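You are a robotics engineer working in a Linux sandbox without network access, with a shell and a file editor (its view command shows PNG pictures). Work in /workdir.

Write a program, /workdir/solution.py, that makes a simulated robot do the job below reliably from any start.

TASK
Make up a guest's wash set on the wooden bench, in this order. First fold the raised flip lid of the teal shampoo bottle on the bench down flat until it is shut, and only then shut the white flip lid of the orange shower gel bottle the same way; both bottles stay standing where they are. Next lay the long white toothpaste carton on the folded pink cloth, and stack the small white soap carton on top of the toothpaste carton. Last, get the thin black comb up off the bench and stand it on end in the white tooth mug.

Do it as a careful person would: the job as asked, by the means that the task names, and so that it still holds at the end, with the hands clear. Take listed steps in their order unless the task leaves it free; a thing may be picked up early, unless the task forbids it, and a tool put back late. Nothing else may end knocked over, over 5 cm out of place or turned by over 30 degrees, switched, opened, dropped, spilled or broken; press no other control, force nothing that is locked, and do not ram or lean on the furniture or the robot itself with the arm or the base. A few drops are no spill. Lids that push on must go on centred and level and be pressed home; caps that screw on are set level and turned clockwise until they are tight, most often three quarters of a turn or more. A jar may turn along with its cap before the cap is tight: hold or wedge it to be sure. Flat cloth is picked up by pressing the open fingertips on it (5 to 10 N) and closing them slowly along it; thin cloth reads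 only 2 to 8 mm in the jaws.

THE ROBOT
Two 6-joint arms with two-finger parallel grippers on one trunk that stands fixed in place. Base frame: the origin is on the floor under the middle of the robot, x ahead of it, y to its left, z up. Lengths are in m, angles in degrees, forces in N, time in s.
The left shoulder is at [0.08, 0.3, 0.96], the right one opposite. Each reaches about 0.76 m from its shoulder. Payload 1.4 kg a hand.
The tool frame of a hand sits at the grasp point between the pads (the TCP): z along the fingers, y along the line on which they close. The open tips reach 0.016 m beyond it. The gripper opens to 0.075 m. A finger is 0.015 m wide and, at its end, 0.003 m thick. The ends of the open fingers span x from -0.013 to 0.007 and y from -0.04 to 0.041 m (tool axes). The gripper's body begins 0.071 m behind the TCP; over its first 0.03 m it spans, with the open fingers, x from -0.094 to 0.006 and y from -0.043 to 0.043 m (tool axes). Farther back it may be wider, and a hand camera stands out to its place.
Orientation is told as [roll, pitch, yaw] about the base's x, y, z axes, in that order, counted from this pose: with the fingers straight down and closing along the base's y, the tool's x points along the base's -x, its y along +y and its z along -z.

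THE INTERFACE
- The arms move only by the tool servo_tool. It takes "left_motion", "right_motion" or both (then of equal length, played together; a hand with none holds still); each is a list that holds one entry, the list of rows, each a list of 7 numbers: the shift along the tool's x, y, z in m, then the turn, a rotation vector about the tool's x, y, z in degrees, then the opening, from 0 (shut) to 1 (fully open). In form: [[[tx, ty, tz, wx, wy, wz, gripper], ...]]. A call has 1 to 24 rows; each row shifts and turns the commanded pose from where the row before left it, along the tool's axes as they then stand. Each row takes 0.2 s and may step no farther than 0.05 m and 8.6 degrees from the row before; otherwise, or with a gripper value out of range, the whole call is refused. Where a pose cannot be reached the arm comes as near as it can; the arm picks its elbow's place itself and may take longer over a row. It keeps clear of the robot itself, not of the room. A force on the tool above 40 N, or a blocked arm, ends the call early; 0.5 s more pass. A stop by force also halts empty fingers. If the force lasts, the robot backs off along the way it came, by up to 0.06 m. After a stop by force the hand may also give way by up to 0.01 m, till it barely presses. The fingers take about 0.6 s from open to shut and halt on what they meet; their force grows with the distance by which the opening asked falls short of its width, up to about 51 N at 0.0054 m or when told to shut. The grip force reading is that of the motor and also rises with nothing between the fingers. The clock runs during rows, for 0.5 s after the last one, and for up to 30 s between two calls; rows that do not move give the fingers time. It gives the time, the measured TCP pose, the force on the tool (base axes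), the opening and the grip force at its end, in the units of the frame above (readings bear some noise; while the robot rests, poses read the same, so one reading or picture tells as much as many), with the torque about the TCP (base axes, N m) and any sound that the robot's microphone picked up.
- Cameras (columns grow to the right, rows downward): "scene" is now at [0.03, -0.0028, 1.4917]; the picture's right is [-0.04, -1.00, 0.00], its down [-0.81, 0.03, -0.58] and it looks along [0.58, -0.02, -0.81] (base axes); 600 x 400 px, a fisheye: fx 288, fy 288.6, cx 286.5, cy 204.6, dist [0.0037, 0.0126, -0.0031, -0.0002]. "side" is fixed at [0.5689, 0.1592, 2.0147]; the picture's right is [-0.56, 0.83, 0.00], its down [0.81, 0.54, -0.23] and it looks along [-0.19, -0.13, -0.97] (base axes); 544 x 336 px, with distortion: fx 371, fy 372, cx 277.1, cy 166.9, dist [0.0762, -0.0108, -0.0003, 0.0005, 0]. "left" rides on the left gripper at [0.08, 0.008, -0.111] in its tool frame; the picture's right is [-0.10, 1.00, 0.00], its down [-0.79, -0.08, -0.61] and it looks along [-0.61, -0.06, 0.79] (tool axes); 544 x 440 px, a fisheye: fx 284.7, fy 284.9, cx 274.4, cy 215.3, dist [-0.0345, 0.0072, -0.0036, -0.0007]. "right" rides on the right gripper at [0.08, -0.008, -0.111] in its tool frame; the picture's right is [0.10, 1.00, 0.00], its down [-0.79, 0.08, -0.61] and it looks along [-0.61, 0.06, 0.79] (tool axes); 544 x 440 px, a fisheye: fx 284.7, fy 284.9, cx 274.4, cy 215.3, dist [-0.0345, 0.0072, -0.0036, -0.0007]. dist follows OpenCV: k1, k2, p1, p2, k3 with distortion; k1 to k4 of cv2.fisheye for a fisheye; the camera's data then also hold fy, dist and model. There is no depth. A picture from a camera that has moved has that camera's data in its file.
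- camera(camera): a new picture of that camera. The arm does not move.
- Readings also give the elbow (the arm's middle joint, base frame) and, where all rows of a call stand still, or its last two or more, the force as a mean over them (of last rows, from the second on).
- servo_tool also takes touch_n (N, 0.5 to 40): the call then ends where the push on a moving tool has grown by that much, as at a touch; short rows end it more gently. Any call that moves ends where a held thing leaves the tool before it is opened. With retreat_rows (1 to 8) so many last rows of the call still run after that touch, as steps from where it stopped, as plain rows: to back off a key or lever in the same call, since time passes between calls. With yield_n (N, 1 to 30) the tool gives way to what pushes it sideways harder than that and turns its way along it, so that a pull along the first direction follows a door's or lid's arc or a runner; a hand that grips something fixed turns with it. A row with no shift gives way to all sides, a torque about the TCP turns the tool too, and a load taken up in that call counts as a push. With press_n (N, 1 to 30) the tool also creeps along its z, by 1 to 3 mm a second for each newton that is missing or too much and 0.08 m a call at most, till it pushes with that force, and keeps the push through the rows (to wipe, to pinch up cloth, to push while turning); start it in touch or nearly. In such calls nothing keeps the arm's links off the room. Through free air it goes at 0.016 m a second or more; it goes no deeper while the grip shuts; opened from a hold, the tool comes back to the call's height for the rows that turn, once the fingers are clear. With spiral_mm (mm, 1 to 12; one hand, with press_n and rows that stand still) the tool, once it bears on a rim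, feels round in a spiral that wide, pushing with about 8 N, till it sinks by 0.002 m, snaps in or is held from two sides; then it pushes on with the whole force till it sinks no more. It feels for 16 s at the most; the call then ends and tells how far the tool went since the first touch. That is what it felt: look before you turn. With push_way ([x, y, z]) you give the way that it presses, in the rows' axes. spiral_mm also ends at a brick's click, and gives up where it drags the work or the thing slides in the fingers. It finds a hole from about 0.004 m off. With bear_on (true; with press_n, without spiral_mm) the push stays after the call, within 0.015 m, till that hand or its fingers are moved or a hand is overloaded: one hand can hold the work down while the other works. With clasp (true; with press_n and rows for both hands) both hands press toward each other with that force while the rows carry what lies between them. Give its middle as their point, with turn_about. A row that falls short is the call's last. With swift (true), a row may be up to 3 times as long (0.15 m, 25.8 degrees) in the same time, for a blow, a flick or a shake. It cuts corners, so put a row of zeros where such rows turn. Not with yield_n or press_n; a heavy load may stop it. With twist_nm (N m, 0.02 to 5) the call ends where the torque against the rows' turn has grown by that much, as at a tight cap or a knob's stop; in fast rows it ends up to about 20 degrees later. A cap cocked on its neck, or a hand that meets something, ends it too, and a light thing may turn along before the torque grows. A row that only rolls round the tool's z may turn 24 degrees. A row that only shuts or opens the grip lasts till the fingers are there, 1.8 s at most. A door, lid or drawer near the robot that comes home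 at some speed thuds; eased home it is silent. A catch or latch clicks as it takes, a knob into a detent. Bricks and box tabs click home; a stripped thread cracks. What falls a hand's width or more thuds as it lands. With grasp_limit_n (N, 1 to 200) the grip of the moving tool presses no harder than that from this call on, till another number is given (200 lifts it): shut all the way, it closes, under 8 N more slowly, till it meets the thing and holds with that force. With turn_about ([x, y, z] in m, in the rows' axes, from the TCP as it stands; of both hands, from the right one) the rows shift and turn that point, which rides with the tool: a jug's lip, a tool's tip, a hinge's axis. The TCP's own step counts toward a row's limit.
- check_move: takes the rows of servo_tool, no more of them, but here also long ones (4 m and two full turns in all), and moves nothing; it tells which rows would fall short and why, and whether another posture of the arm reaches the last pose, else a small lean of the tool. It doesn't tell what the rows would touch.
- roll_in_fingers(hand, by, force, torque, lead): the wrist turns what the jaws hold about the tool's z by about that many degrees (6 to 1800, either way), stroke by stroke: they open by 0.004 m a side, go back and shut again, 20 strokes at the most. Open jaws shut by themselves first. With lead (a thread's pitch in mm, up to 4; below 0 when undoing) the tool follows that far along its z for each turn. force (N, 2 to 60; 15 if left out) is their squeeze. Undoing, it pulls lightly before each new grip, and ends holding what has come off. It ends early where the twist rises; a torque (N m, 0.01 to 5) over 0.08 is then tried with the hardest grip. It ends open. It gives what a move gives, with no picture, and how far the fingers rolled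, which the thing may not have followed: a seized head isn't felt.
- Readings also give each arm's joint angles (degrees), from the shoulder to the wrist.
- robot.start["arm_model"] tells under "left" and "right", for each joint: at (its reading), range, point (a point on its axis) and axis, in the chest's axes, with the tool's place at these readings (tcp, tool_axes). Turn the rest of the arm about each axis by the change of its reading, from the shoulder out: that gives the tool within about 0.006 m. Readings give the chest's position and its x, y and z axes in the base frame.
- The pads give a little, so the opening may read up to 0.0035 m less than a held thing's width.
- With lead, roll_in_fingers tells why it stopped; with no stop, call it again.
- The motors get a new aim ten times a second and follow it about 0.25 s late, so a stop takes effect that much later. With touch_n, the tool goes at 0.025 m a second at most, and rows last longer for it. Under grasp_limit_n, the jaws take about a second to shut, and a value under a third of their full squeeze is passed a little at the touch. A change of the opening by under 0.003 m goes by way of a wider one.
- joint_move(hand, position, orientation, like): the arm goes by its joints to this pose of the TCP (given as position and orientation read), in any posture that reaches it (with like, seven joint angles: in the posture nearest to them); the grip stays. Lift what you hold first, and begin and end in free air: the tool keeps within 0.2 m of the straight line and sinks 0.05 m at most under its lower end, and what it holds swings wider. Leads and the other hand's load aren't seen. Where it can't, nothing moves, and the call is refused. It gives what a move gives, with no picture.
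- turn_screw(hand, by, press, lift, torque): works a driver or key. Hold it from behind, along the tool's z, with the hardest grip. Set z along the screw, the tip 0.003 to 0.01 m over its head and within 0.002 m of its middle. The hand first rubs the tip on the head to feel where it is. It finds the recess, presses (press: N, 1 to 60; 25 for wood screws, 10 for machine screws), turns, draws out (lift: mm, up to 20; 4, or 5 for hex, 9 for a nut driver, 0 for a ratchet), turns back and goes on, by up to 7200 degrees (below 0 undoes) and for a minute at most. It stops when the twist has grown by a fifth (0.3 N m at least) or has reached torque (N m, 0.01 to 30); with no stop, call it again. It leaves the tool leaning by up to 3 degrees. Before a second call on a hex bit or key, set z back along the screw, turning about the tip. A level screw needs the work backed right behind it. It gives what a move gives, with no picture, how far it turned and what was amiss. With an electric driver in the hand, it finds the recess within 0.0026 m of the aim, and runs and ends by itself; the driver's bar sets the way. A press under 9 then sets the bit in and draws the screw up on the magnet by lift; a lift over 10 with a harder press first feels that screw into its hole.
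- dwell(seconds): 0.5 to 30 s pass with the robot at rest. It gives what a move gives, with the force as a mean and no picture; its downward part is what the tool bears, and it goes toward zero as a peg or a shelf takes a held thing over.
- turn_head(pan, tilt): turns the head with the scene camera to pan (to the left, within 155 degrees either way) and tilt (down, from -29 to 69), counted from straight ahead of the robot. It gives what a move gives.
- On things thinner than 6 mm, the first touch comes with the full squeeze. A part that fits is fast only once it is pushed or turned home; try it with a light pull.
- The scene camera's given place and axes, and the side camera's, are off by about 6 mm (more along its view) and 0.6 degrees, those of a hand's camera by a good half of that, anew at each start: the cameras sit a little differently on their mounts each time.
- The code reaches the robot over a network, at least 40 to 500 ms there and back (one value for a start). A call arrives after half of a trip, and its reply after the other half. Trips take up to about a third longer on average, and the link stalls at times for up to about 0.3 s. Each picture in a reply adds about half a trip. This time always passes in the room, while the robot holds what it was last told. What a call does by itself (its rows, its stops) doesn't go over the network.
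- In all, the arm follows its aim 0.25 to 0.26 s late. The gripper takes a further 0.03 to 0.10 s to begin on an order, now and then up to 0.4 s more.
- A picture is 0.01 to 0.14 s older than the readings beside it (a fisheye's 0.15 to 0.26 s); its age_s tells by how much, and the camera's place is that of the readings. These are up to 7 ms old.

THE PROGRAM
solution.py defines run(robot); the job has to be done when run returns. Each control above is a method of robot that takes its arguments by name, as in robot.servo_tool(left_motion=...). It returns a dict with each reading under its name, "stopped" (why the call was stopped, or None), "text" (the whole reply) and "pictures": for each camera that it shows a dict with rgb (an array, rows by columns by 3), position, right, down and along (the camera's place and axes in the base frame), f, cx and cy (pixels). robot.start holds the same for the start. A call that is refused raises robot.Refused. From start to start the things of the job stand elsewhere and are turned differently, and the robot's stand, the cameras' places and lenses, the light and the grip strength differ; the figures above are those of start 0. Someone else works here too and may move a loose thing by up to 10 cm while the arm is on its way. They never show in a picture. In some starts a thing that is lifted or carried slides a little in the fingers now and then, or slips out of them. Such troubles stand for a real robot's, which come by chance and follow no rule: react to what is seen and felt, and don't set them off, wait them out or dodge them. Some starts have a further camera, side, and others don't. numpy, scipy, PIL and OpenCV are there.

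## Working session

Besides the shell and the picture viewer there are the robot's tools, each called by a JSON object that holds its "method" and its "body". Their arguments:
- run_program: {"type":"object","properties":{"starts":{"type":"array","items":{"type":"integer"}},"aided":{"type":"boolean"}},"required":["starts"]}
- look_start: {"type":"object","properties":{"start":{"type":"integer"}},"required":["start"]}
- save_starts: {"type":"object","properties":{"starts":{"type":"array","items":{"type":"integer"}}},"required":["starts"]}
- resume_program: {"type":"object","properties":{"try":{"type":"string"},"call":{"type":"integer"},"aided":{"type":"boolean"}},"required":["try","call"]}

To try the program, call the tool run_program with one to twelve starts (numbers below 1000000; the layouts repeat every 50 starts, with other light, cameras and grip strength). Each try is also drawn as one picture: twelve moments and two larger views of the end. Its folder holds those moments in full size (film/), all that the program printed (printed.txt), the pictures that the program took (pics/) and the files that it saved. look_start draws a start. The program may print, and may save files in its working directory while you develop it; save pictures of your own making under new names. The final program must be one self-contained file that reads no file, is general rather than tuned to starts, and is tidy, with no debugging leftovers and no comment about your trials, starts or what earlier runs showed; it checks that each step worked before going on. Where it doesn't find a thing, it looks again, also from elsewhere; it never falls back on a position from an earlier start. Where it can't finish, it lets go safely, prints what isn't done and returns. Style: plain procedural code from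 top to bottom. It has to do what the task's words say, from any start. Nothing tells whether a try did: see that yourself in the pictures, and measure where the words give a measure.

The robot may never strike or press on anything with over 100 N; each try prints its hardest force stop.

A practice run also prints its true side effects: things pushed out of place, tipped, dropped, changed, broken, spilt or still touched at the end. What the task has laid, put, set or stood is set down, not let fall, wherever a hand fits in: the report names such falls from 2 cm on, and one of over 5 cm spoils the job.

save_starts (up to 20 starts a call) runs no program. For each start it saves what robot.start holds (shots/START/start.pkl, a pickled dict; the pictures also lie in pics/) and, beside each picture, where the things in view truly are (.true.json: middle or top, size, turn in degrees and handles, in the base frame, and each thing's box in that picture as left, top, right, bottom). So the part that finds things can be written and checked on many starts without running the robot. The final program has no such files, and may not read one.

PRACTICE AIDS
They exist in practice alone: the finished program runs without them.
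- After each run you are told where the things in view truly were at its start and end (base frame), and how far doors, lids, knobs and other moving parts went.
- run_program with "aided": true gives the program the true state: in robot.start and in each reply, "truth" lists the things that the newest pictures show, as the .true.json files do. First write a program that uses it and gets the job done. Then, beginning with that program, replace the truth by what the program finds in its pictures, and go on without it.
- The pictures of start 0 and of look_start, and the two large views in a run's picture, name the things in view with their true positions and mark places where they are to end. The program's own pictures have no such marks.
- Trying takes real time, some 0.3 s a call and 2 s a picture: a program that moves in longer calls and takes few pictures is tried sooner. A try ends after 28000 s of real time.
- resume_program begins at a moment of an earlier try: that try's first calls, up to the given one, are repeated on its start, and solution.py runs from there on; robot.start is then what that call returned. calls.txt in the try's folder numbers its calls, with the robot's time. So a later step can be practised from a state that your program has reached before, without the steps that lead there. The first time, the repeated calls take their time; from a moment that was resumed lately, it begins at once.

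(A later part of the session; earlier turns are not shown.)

```bash
cd /workdir && cat mk.sh && wc -l src/*.py && cat src/a_model.py src/b_belief.py
```

```text
#!/bin/sh
cd /workdir
if [ "$1" = final ]; then cat src/?_*.py > solution.py; else cat src/?_*.py dev/hooks.py > solution.py; fi
python -c "import ast;ast.parse(open('solution.py').read())" && wc -l solution.py
  215 src/a_model.py
  165 src/b_belief.py
  308 src/c_vision.py
  267 src/d_plan.py
  164 src/e_move.py
  343 src/f_task.py
 1462 total
"""Make up a guest's wash set: shut two flip lids, stack two cartons on the cloth, stand the comb in the mug.

The outlines of the things in the pictures feed one Kalman filter, which holds where the things are and how
far the arms and cameras lie from their readings. Grasps and paths are chosen against that model of the bench.
Poses are 4 x 4 matrices in the base frame; lengths are in metres and angles in radians.
"""
import copy
import itertools

import cv2
import numpy as np
from scipy.sparse.csgraph import dijkstra
from scipy.spatial import ConvexHull
from scipy.spatial.transform import Rotation

HANDS = ("left", "right")
DEG = np.pi / 180
BENCH_TOP = 0.85
FULL_GAP = 0.075
X, Y, Z = 0, 1, 2


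# ---------------------------------------------------------------- poses

def shift(x=0.0, y=0.0, z=0.0):
    offset = np.stack(np.broadcast_arrays(x, y, z), -1)
    pose = np.tile(np.eye(4), offset.shape[:-1] + (1, 1))
    pose[..., :3, 3] = offset
    return pose


def turn(axis, angle):
    i, j = (axis + 1) % 3, (axis + 2) % 3
    pose = np.tile(np.eye(4), np.shape(angle) + (1, 1))
    pose[..., i, i] = pose[..., j, j] = np.cos(angle)
    pose[..., j, i], pose[..., i, j] = np.sin(angle), -np.sin(angle)
    return pose


def inverse(pose):
    return np.linalg.inv(pose)


def placed(pose, points):
    return points @ np.swapaxes(pose[..., :3, :3], -1, -2) + pose[..., None, :3, 3]


def length(vectors):
    return np.sqrt(np.einsum("...i,...i", vectors, vectors))


def unit(vectors):
    return vectors / (length(vectors)[..., None] + 1e-12)


def heading(pose):
    return np.arctan2(pose[..., 1, 0], pose[..., 0, 0])


def difference(start, end):
    """The shift and the rotation vector from one pose to another, in the axes of the first."""
    step = inverse(start) @ end
    return step[..., :3, 3], Rotation.from_matrix(step[..., :3, :3]).as_rotvec()


def combinations(*values):
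    return np.array(list(itertools.product(*values)), float).T


DOWN = turn(Y, np.pi)


# ---------------------------------------------------------------- the arms' geometry

SHOULDER = {"left": shift(0.06, 0.3, 0.96), "right": shift(0.06, -0.3, 0.96)}
OFFSET, UPPER_ARM, FOREARM, WRIST = 0.02, 0.264, 0.2523, 0.0738
JOINTS = ((shift(), Z), (shift(x=OFFSET), Y), (shift(z=UPPER_ARM), Y), (shift(z=FOREARM), Y),
          (shift(z=WRIST), X), (shift(), Z))
FLANGE = shift(0.044, 0.0, 0.1668)
LOWEST = np.array([-140, -88, 18, -74, -88, -118]) * DEG
HIGHEST = np.array([140, 118, 161, 101.7, 88, 118]) * DEG
PARKED = {"left": np.array([70, 0, 85, 85, 0, 0]) * DEG, "right": np.array([-70, 0, 85, 85, 0, 0]) * DEG}


def links(hand, joints):
    """The frames of the six links, then that of the tool."""
    frames, frame = [], SHOULDER[hand]
    for i, (offset, axis) in enumerate(JOINTS):
        frame = frame @ offset @ turn(axis, joints[..., i])
        frames.append(frame)
    return frames + [frame @ FLANGE]


def joints_for(hand, pose):
    """The joint angles for a tool pose; one that lies too far gives a straight elbow."""
    wrist = inverse(SHOULDER[hand]) @ pose @ inverse(FLANGE)
    azimuth = np.arctan2(wrist[..., 1, 3], wrist[..., 0, 3])
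    wrist = turn(Z, -azimuth) @ wrist
    pitch = np.arctan2(wrist[..., 0, 2], wrist[..., 2, 2]) % (2 * np.pi)
    yaw = -np.arcsin(np.clip(wrist[..., 1, 2], -1, 1))
    roll = heading(turn(X, -yaw) @ turn(Y, -pitch) @ wrist)
    out = wrist[..., 0, 3] - OFFSET - WRIST * np.sin(pitch)
    up = wrist[..., 2, 3] - WRIST * np.cos(pitch)
    bend = np.clip((out ** 2 + up ** 2 - UPPER_ARM ** 2 - FOREARM ** 2) / (2 * UPPER_ARM * FOREARM), -1, 1)
    elbow = np.arccos(bend)
    shoulder = np.arctan2(out, up) - np.arctan2(FOREARM * np.sin(elbow), UPPER_ARM + FOREARM * bend)
    return np.stack([azimuth, shoulder, elbow, pitch - shoulder - elbow, yaw, roll], -1)


def joint_room(joints):
    return np.minimum(joints - LOWEST, HIGHEST - joints).min(-1)


def joint_twists(hand, joints):
    """What a unit turn of each joint does to the tool: rows of (shift at the base's origin, turn)."""
    frames = links(hand, joints)
    axes = np.stack([frame[..., :3, axis] for frame, (_, axis) in zip(frames, JOINTS)], -2)
    origins = np.stack([frame[..., :3, 3] for frame in frames[:6]], -2)
    return np.concatenate([np.cross(origins, axes), axes], -1)


def weight_levers(hand, joints):
    """The lever of the hand's weight about each joint, which is what makes the joint sag."""
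    twists = joint_twists(hand, joints)
    middle = placed(links(hand, joints)[-1], np.array([[-0.044, 0.0, -0.11]]))
    return -(twists[..., :3] + np.cross(twists[..., 3:], middle))[..., Z]


# ---------------------------------------------------------------- shapes, as convex solids

def block(xs, ys, zs):
    return combinations(xs, ys, zs).T


def box(size_x, size_y, height, corner=0.0):
    xs, ys, inset = np.array([-size_x, size_x]) / 2, np.array([-size_y, size_y]) / 2, np.array([corner, -corner])
    return np.concatenate([block(xs, ys + inset, (0, height)), block(xs + inset, ys, (0, height))])


def drum(*rings):
    """Points on level rings, each given as (height, radius along x, radius along y, squareness)."""
    angles = np.arange(24) * np.pi / 12
    circle = np.stack([np.cos(angles), np.sin(angles)], -1)
    return np.concatenate([np.c_[np.sign(circle) * abs(circle) ** (2 / power) * [along_x, along_y], np.full(24, z)]
                           for z, along_x, along_y, power in rings])


def solid(points, colour=None, radius=0.0):
    """The hull of some points grown by a radius: its planes, its edges in short pieces, and points all over it."""
    points = np.array(points, float)
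    ball = unit(block(*[(-1, 0, 1)] * 3))
    hull = ConvexHull((points[:, None] + radius * ball).reshape(-1, 3) if radius else points)
    ends, faces = [], []
    for face, corner in itertools.product(range(len(hull.simplices)), range(3)):
        other = hull.neighbors[face, corner]
        if colour and other > face and not np.allclose(hull.equations[face], hull.equations[other], atol=1e-6):
            a, b = hull.points[np.delete(hull.simplices[face], corner)]
            marks = np.linspace(a, b, 2 + int(length(b - a) / 0.02))
            ends += list(zip(marks, marks[1:]))
            faces += [hull.equations[[face, other]]] * (len(marks) - 1)
    between = np.linspace(points[:, None], points[None], 16).reshape(-1, 3)
    skin = np.concatenate([np.unique(points, axis=0),
                           between[np.unique(np.round(between / 0.018), axis=0, return_index=True)[1]]])
    middle = (hull.min_bound + hull.max_bound) / 2
    return {"colour": colour, "radius": radius, "planes": np.unique(hull.equations.round(5), axis=0),
            "ends": np.array(ends), "faces": np.array(faces), "skin": skin,
            "middle": middle, "size": length(hull.points - middle).max()}


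SHAMPOO, GEL, CLOTH, MUG = "shampoo bottle", "shower gel bottle", "pink cloth", "tooth mug"
PASTE, SOAP, COMB, BENCH = "toothpaste carton", "soap carton", "comb", "bench"
THINGS = (SHAMPOO, GEL, CLOTH, MUG, COMB, PASTE, SOAP)

# A thing's own frame lies in the middle of its foot. A bottle's hinge is on its -x side.
SIZE = {SHAMPOO: (0.044, 0.076, 0.196), GEL: (0.042, 0.068, 0.177), CLOTH: (0.161, 0.168, 0.02),
        MUG: (0.057, 0.057, 0.1), PASTE: (0.185, 0.042, 0.038), SOAP: (0.092, 0.062, 0.034),
        COMB: (0.175, 0.04, 0.004)}
CAP_RADIUS = {SHAMPOO: 0.0203, GEL: 0.0197}
SHAPES = {
    SHAMPOO: [solid(drum((0.0, 0.019, 0.035, 2.6), (0.006, 0.022, 0.0374, 2.6), (0.14, 0.022, 0.0374, 2.6),
                         (0.15, 0.021, 0.0345, 2.5), (0.16, 0.0195, 0.028, 2.3), (0.172, 0.018, 0.02, 2)), "teal"),
              solid(drum((0.17, 0.0195, 0.0195, 2), (0.181, 0.0203, 0.0203, 2), (0.196, 0.0203, 0.0203, 2)), "teal")],
    GEL: [solid(drum((0.0, 0.018, 0.031, 2.6), (0.006, 0.021, 0.0337, 2.6), (0.035, 0.021, 0.0337, 2.6),
                     (0.073, 0.02, 0.03, 2.6)), "orange"),
          solid(drum((0.07, 0.02, 0.03, 2.6), (0.105, 0.021, 0.0337, 2.6), (0.12, 0.021, 0.0333, 2.6),
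                     (0.13, 0.02, 0.0303, 2.5), (0.15, 0.018, 0.0207, 2.1), (0.162, 0.0165, 0.0165, 2)), "orange"),
          solid(drum((0.162, 0.0197, 0.0197, 2), (0.177, 0.0197, 0.0197, 2)), "bright")],
    CLOTH: [solid(box(0.156, 0.163, 0.017), "pink")],
    MUG: [solid(drum((0.0, 0.0285, 0.0285, 2), (0.1, 0.035, 0.035, 2)), "white")],
    PASTE: [solid(box(*SIZE[PASTE]), "striped")],
    SOAP: [solid(box(0.0905, 0.0605, 0.0335, corner=0.003), "white")],
    COMB: [solid(box(*SIZE[COMB]), "black")],
    BENCH: [solid(block((0.0, 0.5), (-0.55, 0.55), (-0.03, 0.0)), "wood")],
}
LIDS = {name: solid(drum((0.0, radius, radius, 2), (0.009, radius, radius, 2)) + [radius, 0, 0], colour)
        for (name, radius), colour in zip(CAP_RADIUS.items(), ("teal", "bright"))}
HINGES = {name: shift(-radius, 0.0, SIZE[name][Z]) for name, radius in CAP_RADIUS.items()}
LID_OPEN = 110 * DEG

FINGERTIP = np.array([[0.006, 0, 0.016], [0.005, 0.002, 0.016], [-0.005, 0, 0.016], [-0.005, 0.002, 0.016],
                      [0.007, 0, 0.01], [0.007, 0.003, 0.01], [-0.009, 0, 0.012],
                      [0.007, 0, -0.012], [0.007, 0.007, -0.012], [-0.027, 0, -0.012], [-0.027, 0.005, -0.012]])
FINGER_ROOT = np.concatenate([FINGERTIP[-4:], block((-0.088, 0.007), (0.0, 0.024), (-0.062, -0.05))])
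FINGERS = [(side, solid(points * [1, side, 1], colour))
           for side in (-1, 1) for points, colour in ((FINGERTIP, "dark"), (FINGER_ROOT, None))]
LINK_SHAPES = [(1, solid([[0, 0, 0], [0, 0, UPPER_ARM]], radius=0.055)),
               (2, solid([[0, 0, 0], [-0.04, 0, 0.06], [0, 0, FOREARM]], radius=0.045)),
               (3, solid([[0, 0, 0], [-0.055, 0, 0.02], [-0.068, 0, WRIST], [0, 0, WRIST]], radius=0.038)),
               (6, solid([[-0.044, 0, -0.17], [-0.044, 0, -0.11]], radius=0.033)),
               (6, solid(block((-0.094, 0.006), (-0.043, 0.043), (-0.085, -0.06)))),
               (6, solid(block((-0.096, -0.07), (-0.016, 0.016), (-0.102, -0.085)))),
               (6, solid([[0.088, -0.008, -0.122], [0.088, 0.008, -0.122], [0.0, 0, -0.125]], radius=0.022))]
TRUNK = [solid(block((-0.08, 0.185), (-0.42, 0.42), (0.7, 0.9))), solid(block((-0.07, 0.04), (-0.05, 0.05), (0.9, 1.6)))]


# ---------------------------------------------------------------- what the robot believes

# A body has seven unknowns: its shift, its turn, and how much wider than its shape it looks.
# An arm has eighteen: for each joint a fixed error, a sag under weight, and play that changes as it moves.
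BODIES = THINGS + (BENCH, "scene", "left", "right", "left fingers", "right fingers")
SLOTS = {name: 7 * i + np.arange(7) for i, name in enumerate(BODIES)}
ARM_SLOTS = {hand: 7 * len(BODIES) + 18 * i + np.arange(18) for i, hand in enumerate(HANDS)}
UNKNOWNS = 7 * len(BODIES) + 36
JOINT_PLAY = 0.25 * DEG
SAG = np.array([1e-4, 0.015, 0.02, 0.08, 0.15, 1e-4])
ROUGHNESS = {CLOTH: 0.004, SHAMPOO: 0.0004, GEL: 0.0006, COMB: 0.0003}
SHADED_FOOT = 0.0012

# How unsure a pose is: shifts along and turns about the axes of the base, or of the hand that holds the thing.
JUST_FOUND = (0.012, 0.012, 0.0005, 0.3 * DEG, 0.3 * DEG, 8 * DEG)
DISTURBED = (0.012, 0.012, 0.005, 5 * DEG, 5 * DEG, 8 * DEG)
SET_DOWN = (0.005, 0.005, 0.004, 2 * DEG, 2 * DEG, 3 * DEG)
IN_FINGERS = (0.008, 0.0015, 0.008, 2 * DEG, 6 * DEG, 2 * DEG)

belief = {}
arms = {}
cameras = {}
terrain = {}


def read_pose(reply, hand):
    roll, pitch, yaw = np.radians(reply[hand + "_orientation"])
    return shift(*reply[hand + "_position"]) @ turn(Z, yaw) @ turn(Y, pitch) @ turn(X, roll) @ DOWN


def read_camera(picture):
    pose = shift(*picture["position"])
    pose[:3, :3] = Rotation.from_matrix(np.array([picture[key] for key in ("right", "down", "along")]).T).as_matrix()
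    return pose


def put(name, pose, doubt, holder=None):
    """Take a body to be at this pose, in the base frame or a hand's, and forget what was known of its place."""
    slots = SLOTS[name][:6]
    belief["pose"][name], belief["holder"][name] = pose.copy(), holder
    belief["cov"][slots, :] = belief["cov"][:, slots] = 0
    belief["cov"][slots, slots] = np.square(doubt)


def blur(name, distance, angle):
    slots = SLOTS[name][:6]
    belief["cov"][slots, slots] += np.square([distance] * 3 + [angle] * 3)


def begin(start):
    belief.update(pose={}, holder={}, lid={SHAMPOO: LID_OPEN, GEL: LID_OPEN}, missing=set(THINGS), handled=set(),
                  wider=dict.fromkeys(BODIES, 0.0), joint={hand: np.zeros(18) for hand in HANDS},
                  cov=np.eye(UNKNOWNS) * 0.0007 ** 2)
    terrain.update(height=np.zeros(TERRAIN_GRID.shape[:2]), views=[])
    cameras["scene"] = {"mount": read_camera(start["pictures"]["scene"]), "tints": 0}
    put("scene", cameras["scene"]["mount"], [0.006] * 3 + [0.6 * DEG] * 3)
    for hand in HANDS:
        pose = read_pose(start, hand)
        joints = joints_for(hand, pose)
        arms[hand] = {"joints": joints, "aim": joints, "droop": np.zeros(6), "way": np.zeros(6),
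                      "opening": 1.0, "gap": start[hand + "_finger_gap"]}
        cameras[hand] = {"mount": inverse(pose) @ read_camera(start["pictures"][hand]), "tints": 0}
        put(hand, cameras[hand]["mount"], [0.0035] * 3 + [0.4 * DEG] * 3, hand)
        put(hand + " fingers", shift(), [0.001, 0.0002, 0.001] + [0.1 * DEG] * 3, hand)
        slots = ARM_SLOTS[hand]
        belief["cov"][slots, slots] = np.square(np.r_[[1.5 * DEG] * 6, SAG, [JOINT_PLAY] * 6])


def joint_error(hand, joints):
    fixed, sag, play = belief["joint"][hand].reshape(3, 6)
    return fixed + sag * weight_levers(hand, joints) + play


def true_joints(hand):
    return arms[hand]["joints"] + joint_error(hand, arms[hand]["joints"])


def tool(hand):
    return links(hand, true_joints(hand))[-1]


def pose_of(name):
    holder = belief["holder"][name]
    return tool(holder) @ belief["pose"][name] if holder else belief["pose"][name]


def held_by(hand):
    return next((name for name in THINGS if belief["holder"].get(name) == hand), None)


def note_joints(hand, pose):
    """Take in a new reading of the tool's pose. What was known of the play fades as the joints turn."""
    joints = joints_for(hand, pose)
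    kept = np.exp(-abs(joints - arms[hand]["joints"]).max() / 0.6)
    slots = ARM_SLOTS[hand][12:]
    belief["joint"][hand][12:] *= kept
    belief["cov"][slots, :] *= kept
    belief["cov"][:, slots] *= kept
    belief["cov"][slots, slots] += (1 - kept ** 2) * JOINT_PLAY ** 2
    arms[hand]["joints"] = joints


def twists_of(name):
    """How a body moves with each unknown: a column of (shift at the base's origin, turn) for each."""
    twists, holder = np.zeros((6, UNKNOWNS)), belief["holder"][name]
    axes = tool(holder)[:3, :3] if holder else np.eye(3)
    twists[:3, SLOTS[name][:3]] = axes
    twists[:, SLOTS[name][3:6]] = np.r_[np.cross(pose_of(name)[:3, 3], axes.T).T, axes]
    if holder:
        by_joint = joint_twists(holder, true_joints(holder)).T
        levers = weight_levers(holder, arms[holder]["joints"])
        twists[:, ARM_SLOTS[holder]] = np.c_[by_joint, by_joint * levers, by_joint]
    return twists


def correct(change):
    for name, pose in belief["pose"].items():
        part = change[SLOTS[name]]
        pose[:3, 3] += part[:3]
        pose[:3, :3] = Rotation.from_rotvec(part[3:6]).as_matrix() @ pose[:3, :3]
        belief["wider"][name] += part[6]
    for hand in HANDS:
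        belief["joint"][hand] += change[ARM_SLOTS[hand]]


def thing_solids(leave_out=()):
    """The things whose place is known, as (owner, solid, pose)."""
    items = []
    for name in THINGS:
        if name in belief["pose"] and name not in leave_out:
            pose = pose_of(name)
            items += [(name, part, pose) for part in SHAPES[name]]
            if name in LIDS:
                items.append((name, LIDS[name], pose @ HINGES[name] @ turn(Y, -belief["lid"][name])))
    return items


def finger_solids(hand, pose, gap):
    return [(hand + " fingers", part, pose @ shift(y=side * gap / 2)) for side, part in FINGERS]


def link_solids(hand, frames):
    return [(hand + " arm", part, frames[link]) for link, part in LINK_SHAPES]


def robot_solids(camera):
    """The parts of the robot that can stand in a camera's view."""
    items = []
    for hand in HANDS:
        parts = link_solids(hand, links(hand, true_joints(hand)))
        items += parts[:-1] if hand == camera else parts
        items += finger_solids(hand, pose_of(hand + " fingers"), arms[hand]["gap"])
    return items


def lies_over(name, point, margin=0.0):
    local = placed(inverse(pose_of(name)), point[None])[0]
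    return bool(np.all(abs(local[:2]) < np.array(SIZE[name][:2]) / 2 + margin))


def surface_under(point):
    on_cloth = CLOTH in belief["pose"] and lies_over(CLOTH, point)
    return BENCH_TOP + SIZE[CLOTH][Z] * on_cloth
```

```bash
cd /workdir && cat src/c_vision.py
```

```text
# ---------------------------------------------------------------- pictures

WOOD_TINT = np.array([0.195, -0.28])
TERRAIN_GRID = np.dstack(np.meshgrid(np.arange(0.25, 1.0, 0.01), np.arange(-0.6, 0.6, 0.01), BENCH_TOP, indexing="ij"))

# The colours that a thing shows at some heights above its foot.
COLUMNS = {SHAMPOO: ((0.0, "not wood"), (0.06, "not wood"), (0.12, "teal"), (0.16, "teal")),
           GEL: ((0.0, "not wood"), (0.05, "not wood"), (0.1, "orange"), (0.135, "orange")),
           CLOTH: ((0.005, "pink"), (0.015, "pink")),
           MUG: ((0.0, "white"), (0.033, "white"), (0.066, "white"), (0.1, "white")),
           PASTE: ((0.0, "striped"), (0.019, "striped"), (0.038, "printed")),
           SOAP: ((0.0, "white"), (0.017, "white"), (0.034, "bright")),
           COMB: ((0.002, "black"),)}


def ramp(value, low, high):
    return np.clip((value - low) / (high - low), 0, 1)


def colour_maps(camera, rgb):
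    """How much each pixel looks like each colour, with the camera's cast judged by the grey room and the wood."""
    logs = np.log(cv2.GaussianBlur(rgb, (0, 0), 0.7) + 6)
    tint, light = logs[..., [0, 2]] - logs[..., [1]], logs.mean(2)
    counts = np.histogram2d(*tint[light > np.log(35)].T, bins=160, range=[[-0.8, 0.8]] * 2)[0]
    cameras[camera]["tints"] = tints = cameras[camera]["tints"] + cv2.GaussianBlur(counts, (0, 0), 2.5) + 1e-3
    paired = (np.sqrt(tints) * np.roll(tints, -np.round(WOOD_TINT * 100).astype(int), (0, 1)))[50:110, 50:110]
    tint -= (np.array(np.unravel_index(paired.argmax(), paired.shape)) - 29.5) / 100
    warm = tint @ WOOD_TINT / (WOOD_TINT @ WOOD_TINT)
    rosy = tint @ [-WOOD_TINT[1], WOOD_TINT[0]] / (WOOD_TINT @ WOOD_TINT)
    wood = ramp(warm, 0.35, 0.75) * ramp(warm, 2.2, 1.6) * ramp(abs(rosy), 0.7, 0.4)
    lit_wood = light[(wood > 0.9) & (warm > 0.8) & (light > np.percentile(light, 97) - 1.1)]
    light -= np.percentile(lit_wood if lit_wood.size > 500 else light, 70)
    plain = ramp(warm, 0.85, 0.5) * ramp(warm, -1.3, -0.7) * ramp(rosy, 0.7, 0.35)
    teal = ramp(warm, -0.4, -1.2) * ramp(rosy, -0.4, -0.9)
    white, bright = plain * ramp(light, -1.2, -0.7), plain * ramp(light, -0.6, -0.15)
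    label = 0.45 * (1 - wood) + 0.1 * bright
    maps = {"wood": wood, "not wood": 1 - wood, "pink": ramp(rosy, 0.35, 0.8), "white": white, "bright": bright,
            "striped": np.maximum(white, teal), "printed": np.maximum(bright, teal),
            "dark": plain * ramp(light, -0.2, -0.7), "black": ramp(warm, 0.98, 0.68) * ramp(light, 0.2, -0.1),
            "teal": np.maximum(teal, label), "orange": np.maximum(ramp(warm, 1.4, 2.2), label)}
    seam = cv2.getStructuringElement(cv2.MORPH_ELLIPSE, (5, 5))
    maps = {colour: cv2.morphologyEx(image.astype(np.float32), cv2.MORPH_CLOSE, seam) for colour, image in maps.items()}
    return dict(maps, light=light.astype(np.float32))


def view_of(camera, picture):
    pose = read_camera(picture)
    if camera in HANDS:
        note_joints(camera, pose @ inverse(cameras[camera]["mount"]))
    elif not np.allclose(pose, cameras[camera]["mount"], atol=0.002):
        moved = pose @ inverse(cameras[camera]["mount"]) @ belief["pose"][camera]
        put(camera, moved, [0.005] * 3 + [0.5 * DEG] * 3)
        cameras[camera]["mount"] = pose
    rgb = picture["rgb"].astype(np.float32)
    return {"camera": camera, "lens": picture, "rgb": rgb, "maps": colour_maps(camera, rgb)}


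def project(view, eye, points):
    """The pixels of points through a fisheye lens at the pose eye, and whether they lie in the picture."""
    lens, local = view["lens"], (points - eye[:3, 3]) @ eye[:3, :3]
    angle = np.arctan2(length(local[..., :2]), local[..., Z])
    bent = angle * np.polyval(list(lens["dist"])[::-1] + [1], angle ** 2)
    pixels = unit(local[..., :2]) * bent[..., None] * [lens["f"], lens["fy"]] + [lens["cx"], lens["cy"]]
    inside = np.all((pixels > 4) & (pixels < np.array(view["rgb"].shape[1::-1]) - 5), -1)
    return pixels, inside & (angle < 57 * DEG)


def sample(image, pixels):
    return cv2.remap(image, pixels.astype(np.float32), None, cv2.INTER_LINEAR, borderMode=cv2.BORDER_REPLICATE)


def crosses(part, pose, origin, points, margin, beyond):
    """Whether the sight lines from an origin to points, or on beyond them, pass through a solid grown by a margin."""
    origin, rays = (origin - pose[:3, 3]) @ pose[:3, :3], (points - origin) @ pose[:3, :3]
    margin, beyond = np.broadcast_to(margin, rays.shape[:-1]), np.broadcast_to(beyond, rays.shape[:-1])
    middle = part["middle"] - origin
    hit = middle @ middle - (unit(rays) @ middle) ** 2 < (part["size"] + 2 * abs(margin)) ** 2
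    normals = part["planes"][:, :3].T
    slopes = rays[hit] @ normals + 1e-12
    meets = (margin[hit][:, None] - origin @ normals - part["planes"][:, 3]) / slopes
    enter, leave = np.where(slopes < 0, meets, 0).max(1, initial=0), np.where(slopes > 0, meets, 9).min(1, initial=9)
    hit[hit] = (enter < leave) & ((enter < 1) | beyond[hit])
    return hit


def covered(origin, points, items, margin, beyond=False):
    hits = [crosses(part, pose, origin, points, margin, beyond) for _, part, pose in items]
    return np.any(hits + [np.zeros(points.shape[:-1], bool)], 0)


def silhouette(part, pose, origin):
    """Points on a solid's outline as seen from an origin, about a degree apart, with the way outward at each."""
    facing = part["faces"] @ inverse(pose) @ np.r_[origin, 1] > 0
    a, b = placed(pose, part["ends"][facing[:, 0] != facing[:, 1]].swapaxes(0, 1))
    spans = length(np.cross(unit(a - origin), unit(b - origin))) + 1e-9
    spacing = min(0.02, spans.sum() / 40 + 1e-3)
    marks = np.arange(spacing / 2, spans.sum(), spacing)
    edge = np.searchsorted(np.cumsum(spans), marks)
    points = b[edge] + (a - b)[edge] * ((np.cumsum(spans)[edge] - marks) / spans[edge])[:, None]
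    outward = unit(np.cross((b - a)[edge], points - origin))
    middle = placed(pose, part["middle"][None])
    return points, outward * np.sign(((points - middle) * outward).sum(1))[:, None]


def outlines(view):
    """The points on the bodies' outlines that lie in view, and which of them ought to stand out from their ground."""
    camera = view["camera"]
    eye = pose_of(camera)
    items = thing_solids() + robot_solids(camera) + [(BENCH, SHAPES[BENCH][0], pose_of(BENCH))]
    shown = [(owner, part["colour"], *silhouette(part, pose, eye[:3, 3])) for owner, part, pose in items
             if owner in THINGS + (BENCH, camera + " fingers") and part["colour"]]
    owners, colours = (np.concatenate([np.full(len(entry[2]), entry[i]) for entry in shown]) for i in (0, 1))
    points, outward = (np.concatenate([entry[i] for entry in shown]) for i in (2, 3))
    keep = project(view, eye, points)[1]
    keep &= (owners != BENCH) | (placed(inverse(pose_of(BENCH)), points)[:, X] < 1e-4)
    rays = points - eye[:3, 3]
    ground = eye[:3, 3] + rays * ((BENCH_TOP - eye[Z, 3]) / np.minimum(rays[:, Z], -1e-6))[:, None]
    ground = placed(inverse(pose_of(BENCH)), ground)
    on_wood = (ground[:, X] > 0.008) & (ground[:, X] < 0.45) & (abs(ground[:, Y]) < 0.6)
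    for owner, part, pose in items:
        if owner not in (BENCH, CLOTH):
            own = owners == owner
            keep &= ~crosses(part, pose, eye[:3, 3], points, np.where(own, -0.0004, 0.003), own)
            on_wood &= own | ~crosses(part, pose, eye[:3, 3], points, 0.003, True)
    plain = on_wood | np.isin(colours, ("teal", "orange", "pink", "bright"))
    return owners[keep], colours[keep], points[keep], outward[keep], plain[keep]


def find_edges(view, colours, pixels, normals, reach):
    """How far along its normal, within reach, each outline point's colour ends, and whether it does."""
    def across(image, where, steps):
        line = pixels[where, None] + normals[where, None] * steps[..., None]
        sideways = normals[where, None, ::-1] * [1, -1]
        return sum(sample(image, line + k * sideways) for k in (-1.5, 0, 1.5)) / 3

    steps = np.arange(-int(reach.max()) - 4, int(reach.max()) + 5)
    profiles = np.zeros((len(pixels), len(steps)))
    for colour in set(colours):
        profiles[colours == colour] = across(view["maps"][colour], colours == colour, steps)
    fall = sum(np.roll(profiles, k, 1) - np.roll(profiles, -k, 1) for k in (1, 2, 3)) / 3
    nearness = abs(steps) / (reach[:, None] + 1)
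    best = np.argmax(fall * np.exp(-nearness ** 2 / 2) * (nearness <= 1), 1)
    offsets, fine = steps[best].astype(float), np.linspace(-2.5, 2.5, 11)
    for _ in range(2):
        shades = across(view["rgb"], slice(None), offsets[:, None] + fine)
        change = shades[:, -1:] - shades[:, :1]
        outside = ((shades - shades[:, :1]) * change).sum(2) / (length(change) ** 2 + 1e-6)
        offsets += 2.5 - np.trapezoid(np.clip(outside, 0, 1), fine, axis=1)
    return offsets, (fall[np.arange(len(best)), best] > 0.28) & (length(change[:, 0]) > 10)


def fit(view):
    """Correct the belief by a picture. Gives, for each body, how many outline points match and how many should."""
    camera, information, total = view["camera"], np.linalg.inv(belief["cov"]), np.zeros(UNKNOWNS)
    for widest in (40, 28, 18, 11, 7, 4, 3):
        owners, colours, points, outward, plain = outlines(view)
        if not len(points):
            return dict.fromkeys(BODIES, (0, 0))
        eye = pose_of(camera)
        pixels = project(view, eye, points)[0]
        along, away = (project(view, eye, points + 1e-5 * way)[0] - pixels
                       for way in (unit(np.cross(outward, points - eye[:3, 3])), outward))
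        normals = unit(along[:, ::-1] * [1, -1])
        scale = (normals * away).sum(1) / 1e-5
        normals, scale = normals * np.sign(scale)[:, None], abs(scale)
        slopes, wider, rough = np.zeros((len(points), UNKNOWNS)), np.zeros(len(points)), np.zeros(len(points))
        for name in set(owners):
            own = owners == name
            slopes[own] = np.c_[outward[own], np.cross(points[own], outward[own])] @ (twists_of(name) - twists_of(camera))
            slopes[own, SLOTS[name][6]] = 1
            at_foot = placed(inverse(pose_of(name)), points[own])[:, Z] < 0.004
            wider[own] = belief["wider"][name]
            rough[own] = ROUGHNESS.get(name, 0.0) + SHADED_FOOT * (at_foot & np.isin(colours[own], ("white", "striped")))
        slopes, wider, rough = slopes * scale[:, None], wider * scale, rough * scale
        reach = np.clip(3 * np.sqrt(((slopes @ belief["cov"]) * slopes).sum(1)), 3, widest) + 2 * rough
        offsets, found = find_edges(view, colours, pixels + normals * wider[:, None], normals, reach)
        scatter, change = np.maximum(reach / 5, 0.7) + rough, np.zeros(UNKNOWNS)
        for _ in range(6):
            weights = found / (scatter ** 2 + (offsets - slopes @ change) ** 2) / 4
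            curvature = information + slopes.T @ (slopes * weights[:, None])
            change = np.linalg.solve(curvature, slopes.T @ (weights * offsets) - information @ total)
        total += change
        correct(change)
    belief["cov"] = np.linalg.inv(curvature)
    matched = found & (abs(offsets - slopes @ change) < 1.2 + 0.0004 * scale + 1.5 * rough)
    # A carton's side in deep shade takes on the tint of the wood.
    plain &= ~np.isin(owners, (PASTE, SOAP)) | (sample(view["maps"]["light"], (pixels - 3 * normals)[None])[0] > -0.45)
    view['dbg'] = (pixels, matched, plain, found, owners)  #DBG
    return {name: (int(matched[owners == name].sum()), int((matched | plain)[owners == name].sum())) for name in BODIES}


def search(view, name, xs, ys):
    """The likeliest poses, within these ranges of x and y, at which a thing could stand in a picture."""
    cell, eye = 0.004, pose_of(view["camera"])
    grid = np.dstack(np.meshgrid(np.arange(*xs, cell), np.arange(*ys, cell), BENCH_TOP, indexing="ij"))
    others = thing_solids((name, CLOTH)) + robot_solids(view["camera"])
    if name != CLOTH and CLOTH in belief["pose"]:
        on_cloth = np.all(abs(placed(inverse(pose_of(CLOTH)), grid)[..., :2]) < np.array(SIZE[CLOTH][:2]) / 2, -1)
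        grid[on_cloth, Z] += SIZE[CLOTH][Z] / 2
    filled, seen = np.ones(grid.shape[:2]), np.zeros(grid.shape[:2])
    for height, colour in COLUMNS[name]:
        points = grid + [0, 0, height]
        pixels, clear = project(view, eye, points)
        clear[clear] = ~covered(eye[:3, 3], points[clear], others, 0.004, beyond=True)
        filled = np.minimum(filled, np.where(clear, sample(view["maps"][colour], pixels), 1))
        seen += clear / len(COLUMNS[name])
    evidence = (filled - 0.5) * np.where(filled > 0.5, seen, 1) * (grid[..., X] > pose_of(BENCH)[X, 3])
    marks = np.arange(-34, 35) * cell
    patch = np.dstack(np.meshgrid(marks, marks, 0, indexing="ij"))
    yaws = np.zeros(1) if name in (SHAMPOO, GEL, MUG) else np.arange(-90, 90, 6) * DEG
    scores = []
    for yaw in yaws:
        local = abs(placed(turn(Z, -yaw), patch)[..., :2]) - np.array(SIZE[name][:2]) / 2
        ends, sides = (local[..., X] > 0) & (local[..., Y] < 0), (local[..., X] < 0) & (local[..., Y] > 0)
        inside, near = local.max(-1) < -0.002, (local.max(-1) > 0.003) & (local.max(-1) < 0.015)
        kernel = inside / inside.sum() - sum((rim & near) / (rim & near).sum() for rim in (ends, sides)) / 2
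        scores.append(cv2.filter2D(evidence, -1, kernel, borderType=cv2.BORDER_CONSTANT))
    scores, poses = np.array(scores), []
    while len(poses) < 3 and scores.max() > 0.45:
        k, i, j = np.unravel_index(scores.argmax(), scores.shape)
        poses.append(shift(*grid[i, j, :2], surface_under(grid[i, j]) if name != CLOTH else BENCH_TOP) @ turn(Z, yaws[k]))
        scores[:, length(grid - grid[i, j]) < 0.035] = 0
    return poses


def find_bench(view):
    xs = np.arange(0.2, 0.8, 0.003)
    grid = np.dstack(np.meshgrid(xs, np.arange(-0.3, 0.3, 0.005), BENCH_TOP - 0.03, indexing="ij"))
    wood = sample(view["maps"]["wood"], project(view, pose_of(view["camera"]), grid)[0]).mean(1)
    rise = np.convolve(wood, [1] * 5 + [-1] * 5, "same")
    put(BENCH, shift(xs[rise.argmax()], 0, BENCH_TOP), (0.01, 1e-4, 0.0003, 0.02 * DEG, 0.02 * DEG, 2 * DEG))


def merit(tally):
    return sum(matched - 0.4 * expected for matched, expected in tally.values())


def guesses(view, name, matched, expected, enough):
    """Other poses worth trying for a thing, each as (pose, doubt, the share of its outline that has to match)."""
    if belief["holder"].get(name):
        return [(belief["pose"][name], IN_FINGERS, 0.5)] if expected >= 10 else []
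    doubt = DISTURBED if name in belief["handled"] else JUST_FOUND
    if name in belief["missing"]:
        same, found = [], search(view, name, (0.25, 0.88), (-0.62, 0.62))
    elif expected >= 15 and matched < enough * expected:
        x, y = pose_of(name)[:2, 3]
        same, found = [(pose_of(name), doubt, 0.6)], search(view, name, (x - 0.2, x + 0.2), (y - 0.2, y + 0.2))
    else:
        return []
    taken = [name in belief["pose"] and clutter_at(pose[:3, 3]) > 0 for pose in found]
    return same + [(pose, doubt, 0.85 if on_clutter else 0.65) for pose, on_clutter in zip(found, taken)]


def take_in(view, target=None):
    """Fit a picture, seeking anew each thing that is missing or doesn't match. Gives the things that it confirms."""
    for name in set(THINGS) & set(belief["pose"]):
        blur(name, *((0.0005, 0.4 * DEG) if belief["holder"][name] else (0.0001, 0.05 * DEG)))
    prior = copy.deepcopy(belief)
    tally = fit(view)
    for name in THINGS:
        for pose, doubt, share in guesses(view, name, *tally[name], 0.9 if name == target else 0.6):
            best = copy.deepcopy(belief)
            belief.update(copy.deepcopy(prior))
            put(name, pose, doubt, belief["holder"].get(name))
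            start = copy.deepcopy(belief)
            trial = fit(view)
            if confirmed(trial, name, share) and merit(trial) > merit(tally) + 3 + 0.08 * trial[name][1]:
                prior, tally = start, trial
            else:
                belief.update(best)
    if merit(tally) <= 0:
        belief.update(prior)
        return set()
    seen = {name for name in THINGS if confirmed(tally, name)}
    belief["missing"] -= seen
    belief["missing"] |= {name for name in THINGS if tally[name][1] >= 25 and tally[name][0] < 0.25 * tally[name][1]
                          and not belief["holder"][name]}
    return seen


def confirmed(tally, name, share=0.5):
    matched, expected = tally[name]
    return matched >= max(10, share * expected)


def clutter_at(points):
    cells = np.round((points[..., :2] - TERRAIN_GRID[0, 0, :2]) / 0.01).astype(int)
    cells = np.clip(cells, 0, np.array(terrain["height"].shape) - 1)
    return terrain["height"][cells[..., X], cells[..., Y]]


def map_clutter(views):
    """The height of whatever else stands on the bench: all that no picture shows to be bare or a known thing."""
    levels = np.arange(0.005, 0.26, 0.02)
    filled, seen = np.ones((len(levels),) + TERRAIN_GRID.shape[:2], bool), False
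    for view, eye, robot_parts in views:
        for level, height in enumerate(levels):
            points = TERRAIN_GRID + [0, 0, height]
            pixels, clear = project(view, eye, points)
            clear[clear] = ~covered(eye[:3, 3], points[clear], robot_parts, 0.01)
            explained = covered(eye[:3, 3], points, thing_solids(), 0.01, beyond=True)
            filled[level] &= ~(clear & (explained | (sample(view["maps"]["wood"], pixels) > 0.5)))
            seen = seen | (clear & (level == 0))
    standing = seen & (TERRAIN_GRID[..., X] > pose_of(BENCH)[X, 3] + 0.02)
    height = (np.cumprod(filled, 0).sum(0) * 0.02 * standing).astype(np.float32)
    terrain["height"] = cv2.dilate(cv2.erode(height, np.ones((3, 3))), np.ones((5, 5)))
```

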